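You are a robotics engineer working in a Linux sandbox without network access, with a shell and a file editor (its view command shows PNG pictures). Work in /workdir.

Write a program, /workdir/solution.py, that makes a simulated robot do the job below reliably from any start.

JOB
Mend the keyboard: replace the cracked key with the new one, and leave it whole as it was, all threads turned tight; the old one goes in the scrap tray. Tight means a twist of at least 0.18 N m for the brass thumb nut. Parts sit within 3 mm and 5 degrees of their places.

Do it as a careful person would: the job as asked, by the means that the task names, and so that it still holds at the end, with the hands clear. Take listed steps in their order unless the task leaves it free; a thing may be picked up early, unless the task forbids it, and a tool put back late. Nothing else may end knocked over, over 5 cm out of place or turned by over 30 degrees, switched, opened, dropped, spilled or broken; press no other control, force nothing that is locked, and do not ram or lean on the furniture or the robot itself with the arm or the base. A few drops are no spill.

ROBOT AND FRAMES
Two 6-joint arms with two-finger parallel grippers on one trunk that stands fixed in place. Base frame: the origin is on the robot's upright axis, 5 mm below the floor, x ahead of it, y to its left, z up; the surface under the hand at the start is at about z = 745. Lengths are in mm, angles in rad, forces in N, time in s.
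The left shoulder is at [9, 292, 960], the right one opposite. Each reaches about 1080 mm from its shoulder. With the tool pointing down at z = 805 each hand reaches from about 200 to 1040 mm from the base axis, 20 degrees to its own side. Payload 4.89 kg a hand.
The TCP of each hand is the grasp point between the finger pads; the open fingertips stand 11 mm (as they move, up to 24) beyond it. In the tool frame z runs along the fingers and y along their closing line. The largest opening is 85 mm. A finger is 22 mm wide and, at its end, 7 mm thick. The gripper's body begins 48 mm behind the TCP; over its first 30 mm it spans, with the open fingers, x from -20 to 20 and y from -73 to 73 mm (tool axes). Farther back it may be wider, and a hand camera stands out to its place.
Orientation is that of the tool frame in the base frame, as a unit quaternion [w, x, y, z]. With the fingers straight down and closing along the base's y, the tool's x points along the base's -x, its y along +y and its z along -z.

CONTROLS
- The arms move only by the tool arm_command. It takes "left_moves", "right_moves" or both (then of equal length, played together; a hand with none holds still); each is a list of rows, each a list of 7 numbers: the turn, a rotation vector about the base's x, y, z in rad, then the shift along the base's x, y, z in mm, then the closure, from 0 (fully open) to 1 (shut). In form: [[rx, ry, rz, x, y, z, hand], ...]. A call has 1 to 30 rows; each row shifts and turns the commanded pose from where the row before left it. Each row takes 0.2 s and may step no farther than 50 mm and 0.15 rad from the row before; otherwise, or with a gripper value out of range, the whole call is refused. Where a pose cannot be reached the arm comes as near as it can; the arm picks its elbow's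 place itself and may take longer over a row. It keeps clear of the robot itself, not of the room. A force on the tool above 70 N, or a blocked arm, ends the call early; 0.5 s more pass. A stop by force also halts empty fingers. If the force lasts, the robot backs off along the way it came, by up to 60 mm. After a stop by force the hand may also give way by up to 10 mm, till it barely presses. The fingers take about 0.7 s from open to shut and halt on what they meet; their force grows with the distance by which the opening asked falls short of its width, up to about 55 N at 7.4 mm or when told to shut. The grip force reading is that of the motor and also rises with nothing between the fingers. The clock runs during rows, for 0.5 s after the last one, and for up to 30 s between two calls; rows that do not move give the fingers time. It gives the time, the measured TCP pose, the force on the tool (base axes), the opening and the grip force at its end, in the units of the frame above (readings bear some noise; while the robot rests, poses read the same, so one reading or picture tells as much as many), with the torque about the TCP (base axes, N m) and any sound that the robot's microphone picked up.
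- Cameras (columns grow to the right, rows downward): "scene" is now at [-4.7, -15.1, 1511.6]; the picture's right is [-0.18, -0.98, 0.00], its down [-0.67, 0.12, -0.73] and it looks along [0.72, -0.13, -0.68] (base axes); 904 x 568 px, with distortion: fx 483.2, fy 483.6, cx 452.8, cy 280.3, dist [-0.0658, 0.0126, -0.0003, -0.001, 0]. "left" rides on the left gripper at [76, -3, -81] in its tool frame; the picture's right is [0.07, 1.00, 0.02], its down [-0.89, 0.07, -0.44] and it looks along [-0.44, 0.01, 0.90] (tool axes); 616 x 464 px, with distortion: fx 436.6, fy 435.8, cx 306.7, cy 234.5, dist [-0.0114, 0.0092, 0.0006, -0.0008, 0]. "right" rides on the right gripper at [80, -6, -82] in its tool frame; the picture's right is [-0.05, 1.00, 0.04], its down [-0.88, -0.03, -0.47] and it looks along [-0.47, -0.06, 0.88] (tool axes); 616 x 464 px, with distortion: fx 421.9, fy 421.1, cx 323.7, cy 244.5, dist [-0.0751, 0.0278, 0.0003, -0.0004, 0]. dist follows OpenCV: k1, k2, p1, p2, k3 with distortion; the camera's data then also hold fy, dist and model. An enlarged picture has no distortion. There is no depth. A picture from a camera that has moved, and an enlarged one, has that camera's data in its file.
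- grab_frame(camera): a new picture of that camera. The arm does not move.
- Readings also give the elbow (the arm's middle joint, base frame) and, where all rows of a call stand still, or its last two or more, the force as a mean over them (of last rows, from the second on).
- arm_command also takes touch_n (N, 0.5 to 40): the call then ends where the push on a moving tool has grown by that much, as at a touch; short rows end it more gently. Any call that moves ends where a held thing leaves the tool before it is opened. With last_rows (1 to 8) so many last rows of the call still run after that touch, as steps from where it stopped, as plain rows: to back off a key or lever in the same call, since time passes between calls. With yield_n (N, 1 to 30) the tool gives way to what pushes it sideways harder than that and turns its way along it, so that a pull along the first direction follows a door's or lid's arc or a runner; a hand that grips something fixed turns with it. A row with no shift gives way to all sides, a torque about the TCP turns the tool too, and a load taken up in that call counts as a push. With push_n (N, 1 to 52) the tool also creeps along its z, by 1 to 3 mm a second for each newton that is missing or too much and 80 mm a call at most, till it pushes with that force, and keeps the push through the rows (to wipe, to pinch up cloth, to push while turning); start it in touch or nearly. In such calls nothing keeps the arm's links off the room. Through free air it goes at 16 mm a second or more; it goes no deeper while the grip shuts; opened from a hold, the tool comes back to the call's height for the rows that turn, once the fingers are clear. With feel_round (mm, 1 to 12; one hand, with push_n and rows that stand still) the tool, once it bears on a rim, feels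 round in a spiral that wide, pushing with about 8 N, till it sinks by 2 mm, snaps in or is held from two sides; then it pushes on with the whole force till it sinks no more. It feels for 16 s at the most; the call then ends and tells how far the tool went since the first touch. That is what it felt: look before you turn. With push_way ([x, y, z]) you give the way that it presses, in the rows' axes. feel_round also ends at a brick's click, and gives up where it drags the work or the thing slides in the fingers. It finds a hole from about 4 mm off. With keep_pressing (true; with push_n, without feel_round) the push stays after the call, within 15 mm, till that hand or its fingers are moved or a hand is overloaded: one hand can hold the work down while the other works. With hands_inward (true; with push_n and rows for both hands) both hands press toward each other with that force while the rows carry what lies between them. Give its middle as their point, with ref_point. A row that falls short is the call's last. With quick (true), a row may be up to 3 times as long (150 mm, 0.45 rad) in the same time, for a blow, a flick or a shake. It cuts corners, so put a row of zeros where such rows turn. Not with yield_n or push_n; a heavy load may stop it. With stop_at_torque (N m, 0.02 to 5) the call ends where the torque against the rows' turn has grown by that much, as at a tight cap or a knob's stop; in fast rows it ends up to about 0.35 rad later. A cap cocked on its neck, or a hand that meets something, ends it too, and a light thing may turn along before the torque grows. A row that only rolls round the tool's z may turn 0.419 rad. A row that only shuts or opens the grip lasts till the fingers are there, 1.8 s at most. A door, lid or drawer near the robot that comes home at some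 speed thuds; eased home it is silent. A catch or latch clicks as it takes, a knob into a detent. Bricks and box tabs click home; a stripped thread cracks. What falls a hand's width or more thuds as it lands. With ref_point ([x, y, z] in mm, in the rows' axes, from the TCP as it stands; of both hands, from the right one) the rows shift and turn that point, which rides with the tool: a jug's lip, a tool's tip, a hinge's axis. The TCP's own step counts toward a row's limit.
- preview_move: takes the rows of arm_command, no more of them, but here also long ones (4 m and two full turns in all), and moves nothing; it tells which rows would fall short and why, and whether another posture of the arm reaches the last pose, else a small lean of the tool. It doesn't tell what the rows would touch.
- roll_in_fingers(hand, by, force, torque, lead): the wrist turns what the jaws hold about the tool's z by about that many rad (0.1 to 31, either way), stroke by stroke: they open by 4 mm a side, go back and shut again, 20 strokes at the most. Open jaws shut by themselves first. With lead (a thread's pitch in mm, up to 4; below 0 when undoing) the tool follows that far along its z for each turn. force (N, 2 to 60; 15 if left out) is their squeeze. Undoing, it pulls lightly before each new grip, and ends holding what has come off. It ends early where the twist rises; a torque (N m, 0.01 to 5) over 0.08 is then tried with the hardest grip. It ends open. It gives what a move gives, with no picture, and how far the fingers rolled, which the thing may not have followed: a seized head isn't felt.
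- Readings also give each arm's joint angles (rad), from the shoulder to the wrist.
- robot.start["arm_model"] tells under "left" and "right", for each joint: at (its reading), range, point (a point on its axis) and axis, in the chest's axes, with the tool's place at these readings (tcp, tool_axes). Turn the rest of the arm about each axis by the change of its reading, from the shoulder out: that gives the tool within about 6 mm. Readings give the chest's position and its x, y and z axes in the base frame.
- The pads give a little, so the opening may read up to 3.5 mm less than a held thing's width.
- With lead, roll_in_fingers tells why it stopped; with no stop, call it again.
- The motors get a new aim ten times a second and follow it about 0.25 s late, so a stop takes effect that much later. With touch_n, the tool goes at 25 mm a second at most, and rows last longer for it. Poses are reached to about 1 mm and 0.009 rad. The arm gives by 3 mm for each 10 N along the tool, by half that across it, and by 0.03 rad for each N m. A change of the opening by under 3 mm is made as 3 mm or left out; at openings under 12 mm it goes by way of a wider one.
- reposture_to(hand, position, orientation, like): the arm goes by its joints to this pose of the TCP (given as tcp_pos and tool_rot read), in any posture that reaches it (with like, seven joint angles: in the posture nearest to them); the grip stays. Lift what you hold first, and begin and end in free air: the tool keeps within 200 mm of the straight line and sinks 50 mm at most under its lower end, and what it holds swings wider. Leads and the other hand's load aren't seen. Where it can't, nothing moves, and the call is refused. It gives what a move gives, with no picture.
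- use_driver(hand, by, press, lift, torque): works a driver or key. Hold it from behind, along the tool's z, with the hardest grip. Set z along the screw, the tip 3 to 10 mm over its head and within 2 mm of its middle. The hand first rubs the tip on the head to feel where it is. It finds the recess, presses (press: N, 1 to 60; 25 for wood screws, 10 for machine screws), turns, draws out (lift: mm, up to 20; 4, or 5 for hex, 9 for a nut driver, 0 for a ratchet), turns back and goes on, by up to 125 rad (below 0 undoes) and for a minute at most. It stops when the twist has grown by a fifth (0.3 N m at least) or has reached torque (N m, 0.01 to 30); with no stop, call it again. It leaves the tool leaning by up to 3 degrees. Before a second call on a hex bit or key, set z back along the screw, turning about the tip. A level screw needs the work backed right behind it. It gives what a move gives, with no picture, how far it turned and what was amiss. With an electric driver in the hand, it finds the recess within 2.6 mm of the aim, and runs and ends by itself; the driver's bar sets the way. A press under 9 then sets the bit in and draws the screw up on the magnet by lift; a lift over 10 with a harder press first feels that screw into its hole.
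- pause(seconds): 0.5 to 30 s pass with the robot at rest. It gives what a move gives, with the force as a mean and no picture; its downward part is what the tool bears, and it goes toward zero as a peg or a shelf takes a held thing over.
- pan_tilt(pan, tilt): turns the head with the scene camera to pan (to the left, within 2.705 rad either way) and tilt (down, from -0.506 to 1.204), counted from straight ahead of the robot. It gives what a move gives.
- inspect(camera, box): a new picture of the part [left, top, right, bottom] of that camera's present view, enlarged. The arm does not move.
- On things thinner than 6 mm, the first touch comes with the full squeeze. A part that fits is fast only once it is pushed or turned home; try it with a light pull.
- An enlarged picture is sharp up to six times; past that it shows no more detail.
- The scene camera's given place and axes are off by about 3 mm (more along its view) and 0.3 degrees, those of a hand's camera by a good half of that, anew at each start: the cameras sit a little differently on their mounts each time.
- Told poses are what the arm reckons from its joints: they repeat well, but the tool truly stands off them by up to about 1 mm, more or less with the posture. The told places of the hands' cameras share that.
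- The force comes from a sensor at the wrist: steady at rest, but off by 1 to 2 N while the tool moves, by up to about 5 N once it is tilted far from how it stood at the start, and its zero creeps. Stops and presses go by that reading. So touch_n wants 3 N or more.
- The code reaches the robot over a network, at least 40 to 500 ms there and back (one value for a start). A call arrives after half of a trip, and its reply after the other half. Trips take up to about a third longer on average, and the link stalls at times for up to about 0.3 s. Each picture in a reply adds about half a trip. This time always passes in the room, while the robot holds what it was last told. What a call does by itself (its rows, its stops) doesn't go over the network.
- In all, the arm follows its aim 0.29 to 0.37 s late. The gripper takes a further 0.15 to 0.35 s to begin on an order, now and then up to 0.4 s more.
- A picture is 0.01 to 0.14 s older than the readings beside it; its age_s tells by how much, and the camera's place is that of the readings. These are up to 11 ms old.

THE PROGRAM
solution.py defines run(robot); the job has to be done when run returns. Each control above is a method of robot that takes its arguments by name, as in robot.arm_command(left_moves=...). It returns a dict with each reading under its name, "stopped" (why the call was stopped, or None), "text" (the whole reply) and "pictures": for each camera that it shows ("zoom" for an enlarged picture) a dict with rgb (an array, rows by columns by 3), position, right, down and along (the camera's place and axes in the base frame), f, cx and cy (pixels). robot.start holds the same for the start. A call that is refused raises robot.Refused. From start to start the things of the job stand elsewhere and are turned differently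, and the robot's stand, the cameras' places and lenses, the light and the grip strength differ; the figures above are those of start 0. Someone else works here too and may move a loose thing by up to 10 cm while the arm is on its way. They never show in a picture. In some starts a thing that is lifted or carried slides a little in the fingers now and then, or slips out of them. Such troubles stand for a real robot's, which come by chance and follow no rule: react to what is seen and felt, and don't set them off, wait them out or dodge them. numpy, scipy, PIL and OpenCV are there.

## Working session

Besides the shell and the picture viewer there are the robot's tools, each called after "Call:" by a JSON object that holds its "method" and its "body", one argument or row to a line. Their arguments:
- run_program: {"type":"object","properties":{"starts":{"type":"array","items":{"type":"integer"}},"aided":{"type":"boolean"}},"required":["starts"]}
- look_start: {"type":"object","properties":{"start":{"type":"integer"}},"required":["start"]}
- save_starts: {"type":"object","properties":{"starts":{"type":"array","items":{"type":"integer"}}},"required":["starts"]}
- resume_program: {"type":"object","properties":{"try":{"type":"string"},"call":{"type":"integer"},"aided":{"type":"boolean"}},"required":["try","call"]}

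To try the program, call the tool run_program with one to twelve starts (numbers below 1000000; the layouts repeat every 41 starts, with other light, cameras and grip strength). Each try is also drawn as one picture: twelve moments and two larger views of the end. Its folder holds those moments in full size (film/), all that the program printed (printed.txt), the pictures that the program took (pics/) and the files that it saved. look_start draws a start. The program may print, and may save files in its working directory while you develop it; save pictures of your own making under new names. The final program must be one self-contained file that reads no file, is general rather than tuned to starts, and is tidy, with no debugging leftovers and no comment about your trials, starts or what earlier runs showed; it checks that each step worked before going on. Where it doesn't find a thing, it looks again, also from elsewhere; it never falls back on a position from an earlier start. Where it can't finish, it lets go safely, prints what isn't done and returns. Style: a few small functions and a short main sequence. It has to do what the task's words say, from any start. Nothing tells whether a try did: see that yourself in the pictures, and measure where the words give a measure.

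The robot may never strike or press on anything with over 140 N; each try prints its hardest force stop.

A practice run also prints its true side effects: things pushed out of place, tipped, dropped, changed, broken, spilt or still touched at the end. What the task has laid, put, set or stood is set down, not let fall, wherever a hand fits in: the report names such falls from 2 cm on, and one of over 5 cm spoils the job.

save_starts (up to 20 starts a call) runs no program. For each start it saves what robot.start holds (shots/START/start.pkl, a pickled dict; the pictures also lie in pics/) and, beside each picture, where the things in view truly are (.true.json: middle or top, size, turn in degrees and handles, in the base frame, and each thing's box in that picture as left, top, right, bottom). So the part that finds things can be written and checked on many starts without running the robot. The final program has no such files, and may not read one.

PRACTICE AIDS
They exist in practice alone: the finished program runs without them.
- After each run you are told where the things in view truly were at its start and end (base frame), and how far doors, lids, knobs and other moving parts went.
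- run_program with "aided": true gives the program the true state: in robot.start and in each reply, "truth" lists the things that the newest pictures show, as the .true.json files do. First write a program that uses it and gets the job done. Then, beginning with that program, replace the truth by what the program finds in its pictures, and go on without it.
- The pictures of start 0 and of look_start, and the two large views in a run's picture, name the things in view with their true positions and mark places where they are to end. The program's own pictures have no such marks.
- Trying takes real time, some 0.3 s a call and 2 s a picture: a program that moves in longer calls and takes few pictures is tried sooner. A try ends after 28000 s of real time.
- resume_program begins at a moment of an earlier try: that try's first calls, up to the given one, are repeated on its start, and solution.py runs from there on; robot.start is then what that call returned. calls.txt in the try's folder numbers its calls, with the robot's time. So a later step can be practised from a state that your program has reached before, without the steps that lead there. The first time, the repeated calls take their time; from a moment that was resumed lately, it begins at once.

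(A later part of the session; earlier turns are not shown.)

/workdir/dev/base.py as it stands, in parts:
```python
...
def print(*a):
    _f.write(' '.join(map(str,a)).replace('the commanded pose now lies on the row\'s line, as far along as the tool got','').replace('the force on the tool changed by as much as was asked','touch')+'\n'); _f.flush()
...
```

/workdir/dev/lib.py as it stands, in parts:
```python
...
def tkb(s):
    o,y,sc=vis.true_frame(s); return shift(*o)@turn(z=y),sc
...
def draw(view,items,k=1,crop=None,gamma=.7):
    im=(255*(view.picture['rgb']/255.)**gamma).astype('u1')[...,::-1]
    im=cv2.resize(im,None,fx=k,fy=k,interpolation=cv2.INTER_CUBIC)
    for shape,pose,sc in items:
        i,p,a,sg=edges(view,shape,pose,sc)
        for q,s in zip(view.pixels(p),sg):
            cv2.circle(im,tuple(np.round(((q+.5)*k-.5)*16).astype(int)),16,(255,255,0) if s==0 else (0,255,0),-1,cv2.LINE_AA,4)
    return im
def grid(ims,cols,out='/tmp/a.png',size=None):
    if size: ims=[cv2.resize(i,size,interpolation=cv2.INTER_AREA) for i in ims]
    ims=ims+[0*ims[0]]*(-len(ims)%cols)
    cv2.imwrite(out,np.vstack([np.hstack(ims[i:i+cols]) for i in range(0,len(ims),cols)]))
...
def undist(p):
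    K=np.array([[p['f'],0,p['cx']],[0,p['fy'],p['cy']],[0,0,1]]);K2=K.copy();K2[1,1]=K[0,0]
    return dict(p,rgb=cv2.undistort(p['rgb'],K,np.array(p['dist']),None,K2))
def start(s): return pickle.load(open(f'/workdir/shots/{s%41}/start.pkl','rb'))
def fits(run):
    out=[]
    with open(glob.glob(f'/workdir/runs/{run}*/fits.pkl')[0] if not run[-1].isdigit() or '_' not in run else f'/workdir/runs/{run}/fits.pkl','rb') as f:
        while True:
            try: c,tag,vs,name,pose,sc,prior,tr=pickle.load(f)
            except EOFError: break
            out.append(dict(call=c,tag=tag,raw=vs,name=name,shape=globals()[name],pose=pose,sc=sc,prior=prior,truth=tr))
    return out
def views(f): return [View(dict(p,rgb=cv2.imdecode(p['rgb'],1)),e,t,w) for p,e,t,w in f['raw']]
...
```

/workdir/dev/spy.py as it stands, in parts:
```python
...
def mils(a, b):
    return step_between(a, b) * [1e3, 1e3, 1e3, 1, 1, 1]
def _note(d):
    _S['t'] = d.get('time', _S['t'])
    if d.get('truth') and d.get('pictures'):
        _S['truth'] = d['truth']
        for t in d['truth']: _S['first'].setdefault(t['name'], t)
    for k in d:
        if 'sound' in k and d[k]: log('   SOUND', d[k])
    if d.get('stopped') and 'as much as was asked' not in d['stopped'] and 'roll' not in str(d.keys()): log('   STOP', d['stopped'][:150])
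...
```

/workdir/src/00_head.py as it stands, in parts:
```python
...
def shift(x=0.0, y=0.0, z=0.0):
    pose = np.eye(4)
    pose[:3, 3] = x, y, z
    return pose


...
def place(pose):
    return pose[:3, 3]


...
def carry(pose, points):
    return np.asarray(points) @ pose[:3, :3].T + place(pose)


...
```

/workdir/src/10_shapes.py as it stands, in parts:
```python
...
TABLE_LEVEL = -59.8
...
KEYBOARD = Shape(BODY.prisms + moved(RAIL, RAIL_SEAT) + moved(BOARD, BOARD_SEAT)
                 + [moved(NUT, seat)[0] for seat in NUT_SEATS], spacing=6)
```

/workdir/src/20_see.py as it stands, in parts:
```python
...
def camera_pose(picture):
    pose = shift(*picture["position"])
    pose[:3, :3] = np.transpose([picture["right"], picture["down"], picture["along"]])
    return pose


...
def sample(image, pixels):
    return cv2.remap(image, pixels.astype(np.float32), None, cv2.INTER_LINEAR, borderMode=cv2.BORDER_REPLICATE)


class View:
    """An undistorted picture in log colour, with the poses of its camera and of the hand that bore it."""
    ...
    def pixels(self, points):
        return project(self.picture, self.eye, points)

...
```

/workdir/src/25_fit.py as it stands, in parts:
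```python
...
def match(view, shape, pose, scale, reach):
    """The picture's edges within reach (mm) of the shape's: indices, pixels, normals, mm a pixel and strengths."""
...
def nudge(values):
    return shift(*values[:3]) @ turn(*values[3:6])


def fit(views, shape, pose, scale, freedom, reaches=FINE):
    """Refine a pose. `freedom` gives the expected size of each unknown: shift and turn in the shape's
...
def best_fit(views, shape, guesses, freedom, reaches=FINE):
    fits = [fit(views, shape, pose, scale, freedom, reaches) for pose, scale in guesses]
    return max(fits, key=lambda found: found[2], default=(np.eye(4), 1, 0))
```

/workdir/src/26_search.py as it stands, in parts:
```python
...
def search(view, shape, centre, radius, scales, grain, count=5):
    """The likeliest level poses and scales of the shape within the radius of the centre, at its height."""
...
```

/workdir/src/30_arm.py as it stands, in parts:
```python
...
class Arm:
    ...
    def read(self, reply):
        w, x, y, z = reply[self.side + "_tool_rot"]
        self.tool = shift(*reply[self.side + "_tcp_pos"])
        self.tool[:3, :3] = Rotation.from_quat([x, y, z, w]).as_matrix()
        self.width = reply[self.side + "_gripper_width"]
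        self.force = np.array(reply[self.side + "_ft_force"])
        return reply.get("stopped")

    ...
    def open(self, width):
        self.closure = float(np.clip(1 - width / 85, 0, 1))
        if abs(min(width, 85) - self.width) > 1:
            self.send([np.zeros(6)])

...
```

```bash
cd /workdir && cat > /tmp/s.py <<'E'
exec(open('/workdir/dev/lib.py').read())
ims=[]
for f in fits('014_start5'):
    if f['name']=='BOARD' and f['call'] in (50,273,301):
        for v in views(f): ims.append(draw(v,[(f['shape'],f['pose'],f['sc'])],gamma=.5))
grid(ims[0::2]+ims[1::2],3,size=(616,462))
E
python3 /tmp/s.py; sed -n 150,156p runs/014_start5/calls.txt | cut -c1-300
```

```text
150 646.8 s arm_command
151 648.1 s arm_command
152 653.8 s arm_command
153 655.5 s arm_command
154 658.9 s arm_command
155 660.7 s arm_command
156 662.2 s arm_command
```

View /tmp/a.png

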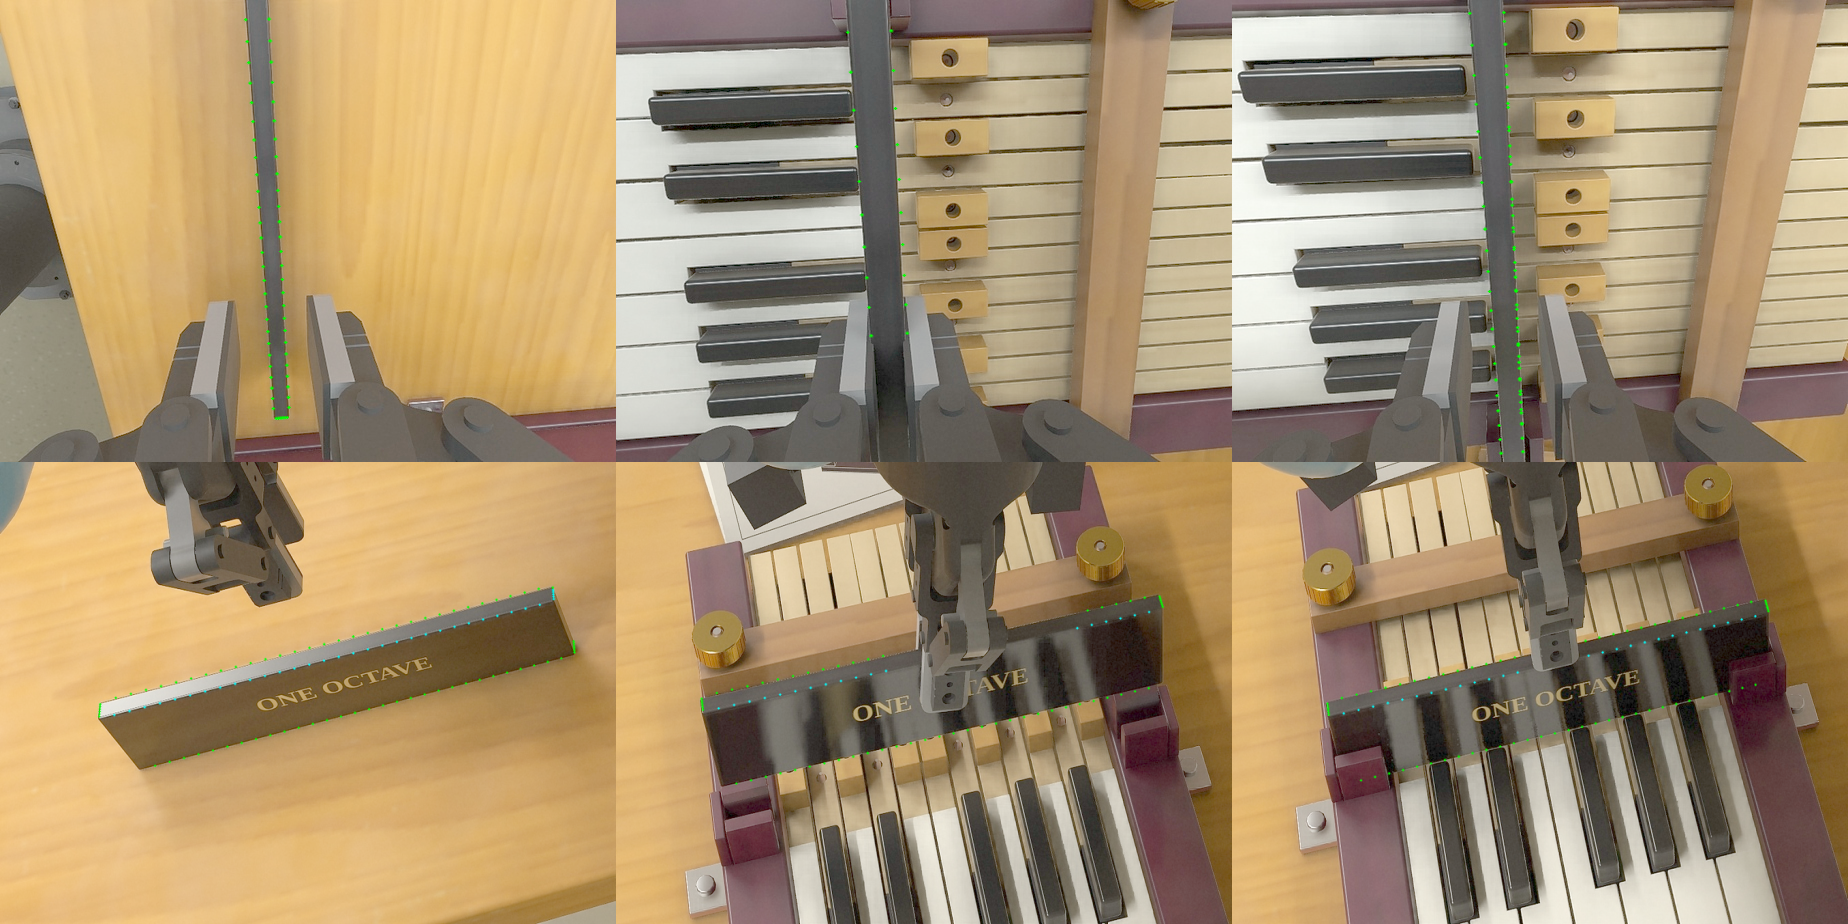

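```bash
cd /workdir && cat > /tmp/q.py <<'E'
exec(open('/workdir/dev/lib.py').read())
def quals(vs,shape,pose,sc):
    A=[];T=[];per=[]
    for v in vs:
        idx,px,n,g,w=match(v,shape,pose,sc,1)
        if not len(idx): per.append(-1); continue
        left=((v.pixels(carry(pose,sc*shape.points[idx]))-px)*n).sum(1)
        a=w*np.exp(-(left/np.maximum(.7/g,1))**2); A.append(a);T.append(shape.tangents[idx,:2]**2);per.append(a.mean())
    A=np.concatenate(A);T=np.vstack(T)
    return A.mean(),A@T/T.sum(0),T.sum(0),per
for run in ['011_start16','011_start2','011_start5','012_start16','013_start16','014_start16','014_start5']:
    try: F=fits(run)
    except Exception as e: print(run,e); continue
    print(run,[ (f['tag']) for f in F if f['tag']=='cal'])
    if run[:3]=='014' or run[:3]=='013':
      for f in F:
        if f['tag'] in('conf','loc','spot') and not (run=='014_start16' and f['call']>130):
            q,d,n,per=quals(views(f),f['shape'],f['pose'],f['sc']); print(' ',f['call'],f['tag'],f['name'],'%.2f'%q,d,np.array(per),end=';')
      print()
E
python3 /tmp/q.py; ls runs/008_start2
```

```text
011_start16 ['cal', 'cal', 'cal']
011_start2 ['cal', 'cal', 'cal']
011_start5 ['cal', 'cal', 'cal']
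012_start16 [Errno 2] No such file or directory: '/workdir/runs/012_start16/fits.pkl'
013_start16 [Errno 2] No such file or directory: '/workdir/runs/013_start16/fits.pkl'
014_start16 ['cal', 'cal', 'cal']
  36 conf BOARD 0.62 [0.6  0.83] [0.75 0.56];  42 conf BOARD 0.66 [0.64 0.76] [0.9  0.62];  49 conf BOARD 0.86 [0.88 0.71] [0.87 0.85];  53 conf NUT 0.74 [0.73 0.75] [0.73 0.74];  65 conf NUT 0.72 [0.67 0.77] [0.77 0.65];  71 conf NUT 0.73 [0.75 0.72] [0.79 0.65];  74 conf NUT 0.65 [0.64 0.66] [0.72 0.55];  88 spot NUT 0.51 [0.59 0.44] [0.51];  93 loc NUT 0.28 [0.31 0.25] [0.29 0.27];  94 spot NUT 0.59 [0.6  0.58] [0.59];  98 loc NUT 0.29 [0.32 0.25] [0.31 0.26];  99 spot NUT 0.59 [0.55 0.63] [0.59];  103 loc NUT 0.16 [0.18 0.13] [0.07 0.24];  107 spot NUT 0.56 [0.55 0.57] [0.56];  111 spot NUT 0.52 [0.47 0.56] [0.52];  115 loc NUT 0.37 [0.38 0.35] [0.36 0.37];  116 spot NUT 0.53 [0.45 0.62] [0.53];  121 loc NUT 0.24 [0.28 0.19] [0.28 0.19];  122 spot NUT 0.65 [0.62 0.68] [0.65];  126 loc NUT 0.14 [0.17 0.11] [0.06 0.22];  130 spot NUT 0.80 [0.83 0.75] [0.8];
014_start5 ['cal', 'cal', 'cal']
  36 conf BOARD 0.66 [0.63 0.96] [0.73 0.63];  44 conf BOARD 0.84 [0.82 0.97] [0.9  0.83];  50 conf BOARD 0.86 [0.87 0.78] [0.92 0.83];  54 conf NUT 0.75 [0.72 0.77] [0.77 0.72];  64 conf NUT 0.73 [0.67 0.8 ] [0.77 0.67];  72 conf NUT 0.84 [0.85 0.83] [0.82 0.86];  75 conf NUT 0.76 [0.72 0.8 ] [0.77 0.74];  86 conf NUT 0.76 [0.72 0.81] [0.76 0.77];  92 conf NUT 0.81 [0.81 0.81] [0.8  0.83];  95 conf RAIL 0.72 [0.78 0.51] [0.7  0.72];  102 conf RAIL 0.88 [0.87 0.92] [0.9  0.88];  109 conf RAIL 0.83 [0.82 0.87] [0.74 0.88];  112 spot TRAY 0.60 [0.57 0.65] [0.6];  116 loc TRAY 0.56 [0.54 0.6 ] [0.51 0.6 ];  120 conf KEY 0.72 [0.82 0.53] [0.64 0.78];  126 conf KEY 0.58 [0.59 0.55] [0.73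 0.51];  128 conf TRAY 0.43 [0.41 0.49] [0.57 0.38];  134 conf KEY 0.68 [0.78 0.43] [0.66 0.7 ];  138 spot KEY 0.80 [0.88 0.58] [0.8];  143 loc KEY 0.62 [0.62 0.63] [0.64 0.61];  148 conf KEY 0.59 [0.66 0.41] [0.57 0.6 ];  159 spot KEY 0.80 [0.88 0.58] [0.8];  163 loc KEY 0.61 [0.62 0.58] [0.61 0.61];  168 conf KEY 0.62 [0.65 0.55] [0.67 0.6 ];  175 conf KEY 0.82 [0.9  0.69] [0.82 0.82];  184 conf KEY 0.90 [0.94 0.8 ] [0.92 0.88];  188 conf RAIL 0.84 [0.83 0.87] [0.77 0.87];  197 conf RAIL 0.83 [0.84 0.82] [0.9  0.82];  207 conf RAIL 0.73 [0.78 0.55] [0.7  0.75];  210 conf NUT 0.84 [0.86 0.82] [0.82 0.87];  217 conf NUT 0.79 [0.76 0.83] [0.82 0.77];  229 conf NUT 0.79 [0.77 0.81] [0.79 0.78];  238 conf NUT 0.77 [0.78 0.76] [0.83 0.68];  242 conf NUT 0.82 [0.82 0.81] [0.82 0.81];  251 conf NUT 0.77 [0.75 0.79] [0.8  0.74];  261 conf NUT 0.80 [0.78 0.81] [0.82 0.76];  265 conf BOARD 0.85 [0.87 0.74] [0.91 0.82];  273 conf BOARD 0.70 [0.67 0.91] [0.8  0.67];  280 conf BOARD 0.83 [0.81 0.98] [0.78 0.85];  283 conf BOARD 0.81 [0.79 0.98] [0.75 0.84];  290 conf BOARD 0.71 [0.69 0.88] [0.88 0.67];  301 conf BOARD 0.81 [0.8  0.94] [0.8  0.82];
calls.txt
film
film.png
pics
printed.txt
solution.py
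views.pkl
```

```bash
cd /workdir && cp -r src /tmp/src_014 && cat > /tmp/c.py <<'E'
exec(open('/workdir/dev/lib.py').read())
rng=np.random.default_rng(int(sys.argv[1]))
def cal(vs,kb,scale,sf):
    far=[v for v in vs if norm(place(v.eye)-place(kb@shift(0,-70,0)))>300]
    ps=[best_fit([v],KEYBOARD,search(v,KEYBOARD,place(kb),30,[scale],2,3),[3,3,5,0,0,.02])[0] for v in far]
    pose=shift(*(place(ps[-1])-place(ps[0]))/2)@ps[0]
    cam=[1]*3+[.001]*3
    pose,_,q0=fit(far,KEYBOARD,pose,scale,[9,9,9,0,0,.05,0]+cam,(7,6,5,4,3,2,2))
    err=inv(far[0].eye0)@far[0].eye
    for v in vs: v.eye=v.eye0@err
    sight,freedom=place(pose)-place(vs[0].eye),[9,9,9,0,0,.05,sf]
    guesses=[(shift(*k*sight)@pose,(1+k)*scale) for k in set(np.linspace(-1,1,5)*sf)]
    pose,scale,_=best_fit(vs,KEYBOARD,guesses,freedom,(4,3,2))
    pose,scale,q=fit(vs,KEYBOARD,pose,scale,freedom+cam,np.geomspace(4,1,10))
    return pose,scale,q0,q,len(far)
for run in ['011_start16','011_start2','011_start5','014_start2','014_start16']:
    s=int(run.split('start')[1]); T,S=tkb(s)
    for f in [f for f in fits(run) if f['tag']=='cal'][:2]:
      for rep in range(2):
        vs=views(f); e=nudge(rng.normal(size=6)*rep*[1.5,1.5,1.5,.002,.002,.002])
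        for v in vs: v.eye=v.eye0=camera_pose(v.picture)@e
        t=time.time()
        pose,sc,q0,q,n=cal(vs,shift(*rng.uniform(-12,12,3))@T,S*(1+rng.uniform(-.025,.025)),.04)
        print(run,n,mils(T,pose)[2:],'%.3f %.2f %.2f'%(sc/S,q0,q),mils(np.eye(4),inv(vs[0].eye0)@vs[0].eye),'%.0fs'%(time.time()-t))
E
(python3 /tmp/c.py 1 > /tmp/c1.txt 2>&1 &  python3 /tmp/c.py 2 > /tmp/c2.txt 2>&1; wait); cat /tmp/c1.txt; awk 'NR%2==0' /tmp/c2.txt
```

```text
011_start16 2 [-2.59  1.07  0.51  0.3 ] 1.000 0.65 0.67 [-5.19 -0.8  -0.19  1.06  2.06 -1.26] 18s
011_start16 2 [-4.    1.04  0.6   0.86] 1.001 0.65 0.67 [-4.7   0.1  -0.05  0.97  1.53 -0.8 ] 22s
011_start16 2 [ 0.9   2.    0.13 -4.39] 1.006 0.60 0.62 [ 0.04  0.89  0.19  0.55 -1.69 -1.35] 19s
011_start16 2 [-0.09  1.32  0.66 -1.5 ] 1.002 0.60 0.62 [ 1.63 -2.48 -0.22  0.73 -3.21 -1.73] 29s
011_start2 2 [ 3.46 -0.65  0.63 -0.98] 0.997 0.69 0.69 [-0.25 -1.4  -0.09  1.41 -1.94 -0.54] 25s
011_start2 2 [ 1.68 -0.65  0.5   0.56] 0.997 0.69 0.69 [-1.56 -0.63 -0.09  0.22 -1.81 -0.67] 22s
011_start2 2 [ 1.1  -0.39 -0.39 -3.37] 1.002 0.63 0.65 [ 0.21  1.49  0.92 -0.52  3.35  1.89] 17s
011_start2 2 [ 0.91 -0.42 -0.41 -2.04] 1.001 0.63 0.65 [ 1.69  0.12  0.64 -0.98  2.1   1.21] 14s
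011_start5 2 [-3.22 -0.4  -0.61 -0.2 ] 0.999 0.70 0.69 [ 0.72 -0.75 -0.15  2.04 -0.54 -0.15] 18s
011_start5 2 [-5.32 -0.32 -0.75 -0.21] 1.000 0.70 0.69 [ 0.85 -0.43 -0.03  1.36 -1.82 -0.69] 20s
011_start5 2 [ 4.31 -0.55  0.5   0.66] 0.999 0.54 0.54 [-2.19  2.26  0.29  0.75  0.93  0.48] 22s
011_start5 2 [ 4.64 -0.69  0.48  0.32] 0.996 0.55 0.54 [-1.87  1.53  0.32  0.71  1.77  0.91] 18s
014_start2 2 [ 3.67 -0.74  0.53  0.15] 0.996 0.69 0.68 [ 0.73 -1.08 -0.46  1.29 -1.16 -1.44] 28s
014_start2 2 [ 3.95 -0.79  0.55  0.13] 0.995 0.69 0.68 [ 1.4  -1.61 -0.48  2.04 -0.69 -2.09] 29s
014_start2 2 [ 0.86 -0.7  -0.48 -0.47] 0.999 0.62 0.65 [ 0.03  2.11  1.1  -0.63  4.63 -0.13] 35s
014_start2 2 [ 1.33 -0.63 -0.43 -0.44] 1.000 0.62 0.65 [2.07 3.91 1.46 1.13 3.41 0.47] 26s
014_start16 2 [-2.96  0.94  0.6   0.05] 1.002 0.64 0.65 [-5.23 -0.6   0.12  0.95  1.94 -1.46] 27s
014_start16 2 [0.36 0.95 0.38 0.04] 1.001 0.65 0.65 [-5.41 -0.52  0.1   1.15  2.   -1.44] 29s
014_start16 2 [ 0.39  1.08  0.62 -0.78] 1.001 0.60 0.62 [ 0.55  1.81  0.03  0.7   0.3  -3.71] 30s
014_start16 2 [-0.56  1.04  0.69 -0.78] 1.001 0.60 0.61 [-1.01  6.38  0.69  0.59  1.08 -5.63] 11s
011_start16 2 [-2.27  1.06  0.49  0.3 ] 1.001 0.65 0.67 [-3.74 -1.61 -0.3  -0.43  2.5  -0.81] 21s
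011_start16 2 [ 0.44  2.23  0.12 -4.56] 1.003 0.60 0.62 [-1.28  0.59  0.1  -0.8  -2.01 -2.31] 30s
011_start2 2 [ 1.63 -0.68  0.49 -1.6 ] 0.997 0.70 0.69 [-2.53 -1.63 -0.22 -0.19  0.03 -0.02] 16s
011_start2 2 [ 2.54 -1.84 -5.53 11.3 ] 0.959 0.47 0.38 [-2.61  0.54  0.27 -4.68  4.07  2.37] 19s
011_start5 2 [-3.03 -0.4  -0.59  1.41] 0.999 0.70 0.70 [ 0.59  0.87 -0.08  3.45 -1.99 -0.64] 18s
011_start5 2 [ 1.73 -0.42  0.35  2.33] 1.000 0.54 0.54 [-2.68  4.74  0.43  2.57  0.26  0.15] 19s
014_start2 2 [ 2.73 -0.69  0.47  0.14] 0.996 0.70 0.68 [-1.58  0.5  -0.47  2.19 -0.94 -2.61] 24s
014_start2 2 [ 0.72 -0.74 -0.5  -0.5 ] 0.998 0.44 0.65 [ 1.49  2.75  1.2  -2.2   6.62 -0.63] 28s
014_start16 2 [-5.61  0.96  0.77  0.04] 1.002 0.47 0.65 [-5.65  0.74  0.7   0.63  3.47 -1.94] 26s
014_start16 2 [-0.76  1.2   0.69 -0.79] 0.999 0.60 0.62 [ 0.66  3.02  0.08  3.73 -0.25 -4.69] 27s
```

```bash
cd /workdir && cat > /tmp/p.py <<'E'
exec(open('/workdir/dev/lib.py').read())
ims=[]
for s in range(20):
    p=undist(start(s)['pictures']['scene']); v=View(p,camera_pose(p)); T,S=tkb(s)
    g=np.dstack(np.meshgrid(np.arange(-600,-100,2.),np.arange(120,-330,-2.),TABLE_LEVEL))
    px=v.pixels(carry(T,S*g)); im=sample(p['rgb'],px)[...,::-1].copy()
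    c=np.diff(sample(v.image,px),axis=2); d=norm(c-np.median(c[45:180,100:220],axis=(0,1)),axis=2)
    im[(d>.15)&((np.indices(d.shape).sum(0)%4)==0)]=(255,0,0)
    cv2.rectangle(im,((600-470)//2,(120-45)//2),((600-175)//2,(120+255)//2),(0,255,0),1); cv2.putText(im,str(s),(5,20),0,.6,(0,255,255),2)
    ims.append(im)
grid(ims,5)
E
python3 /tmp/p.py
```

```text
(no output)
```

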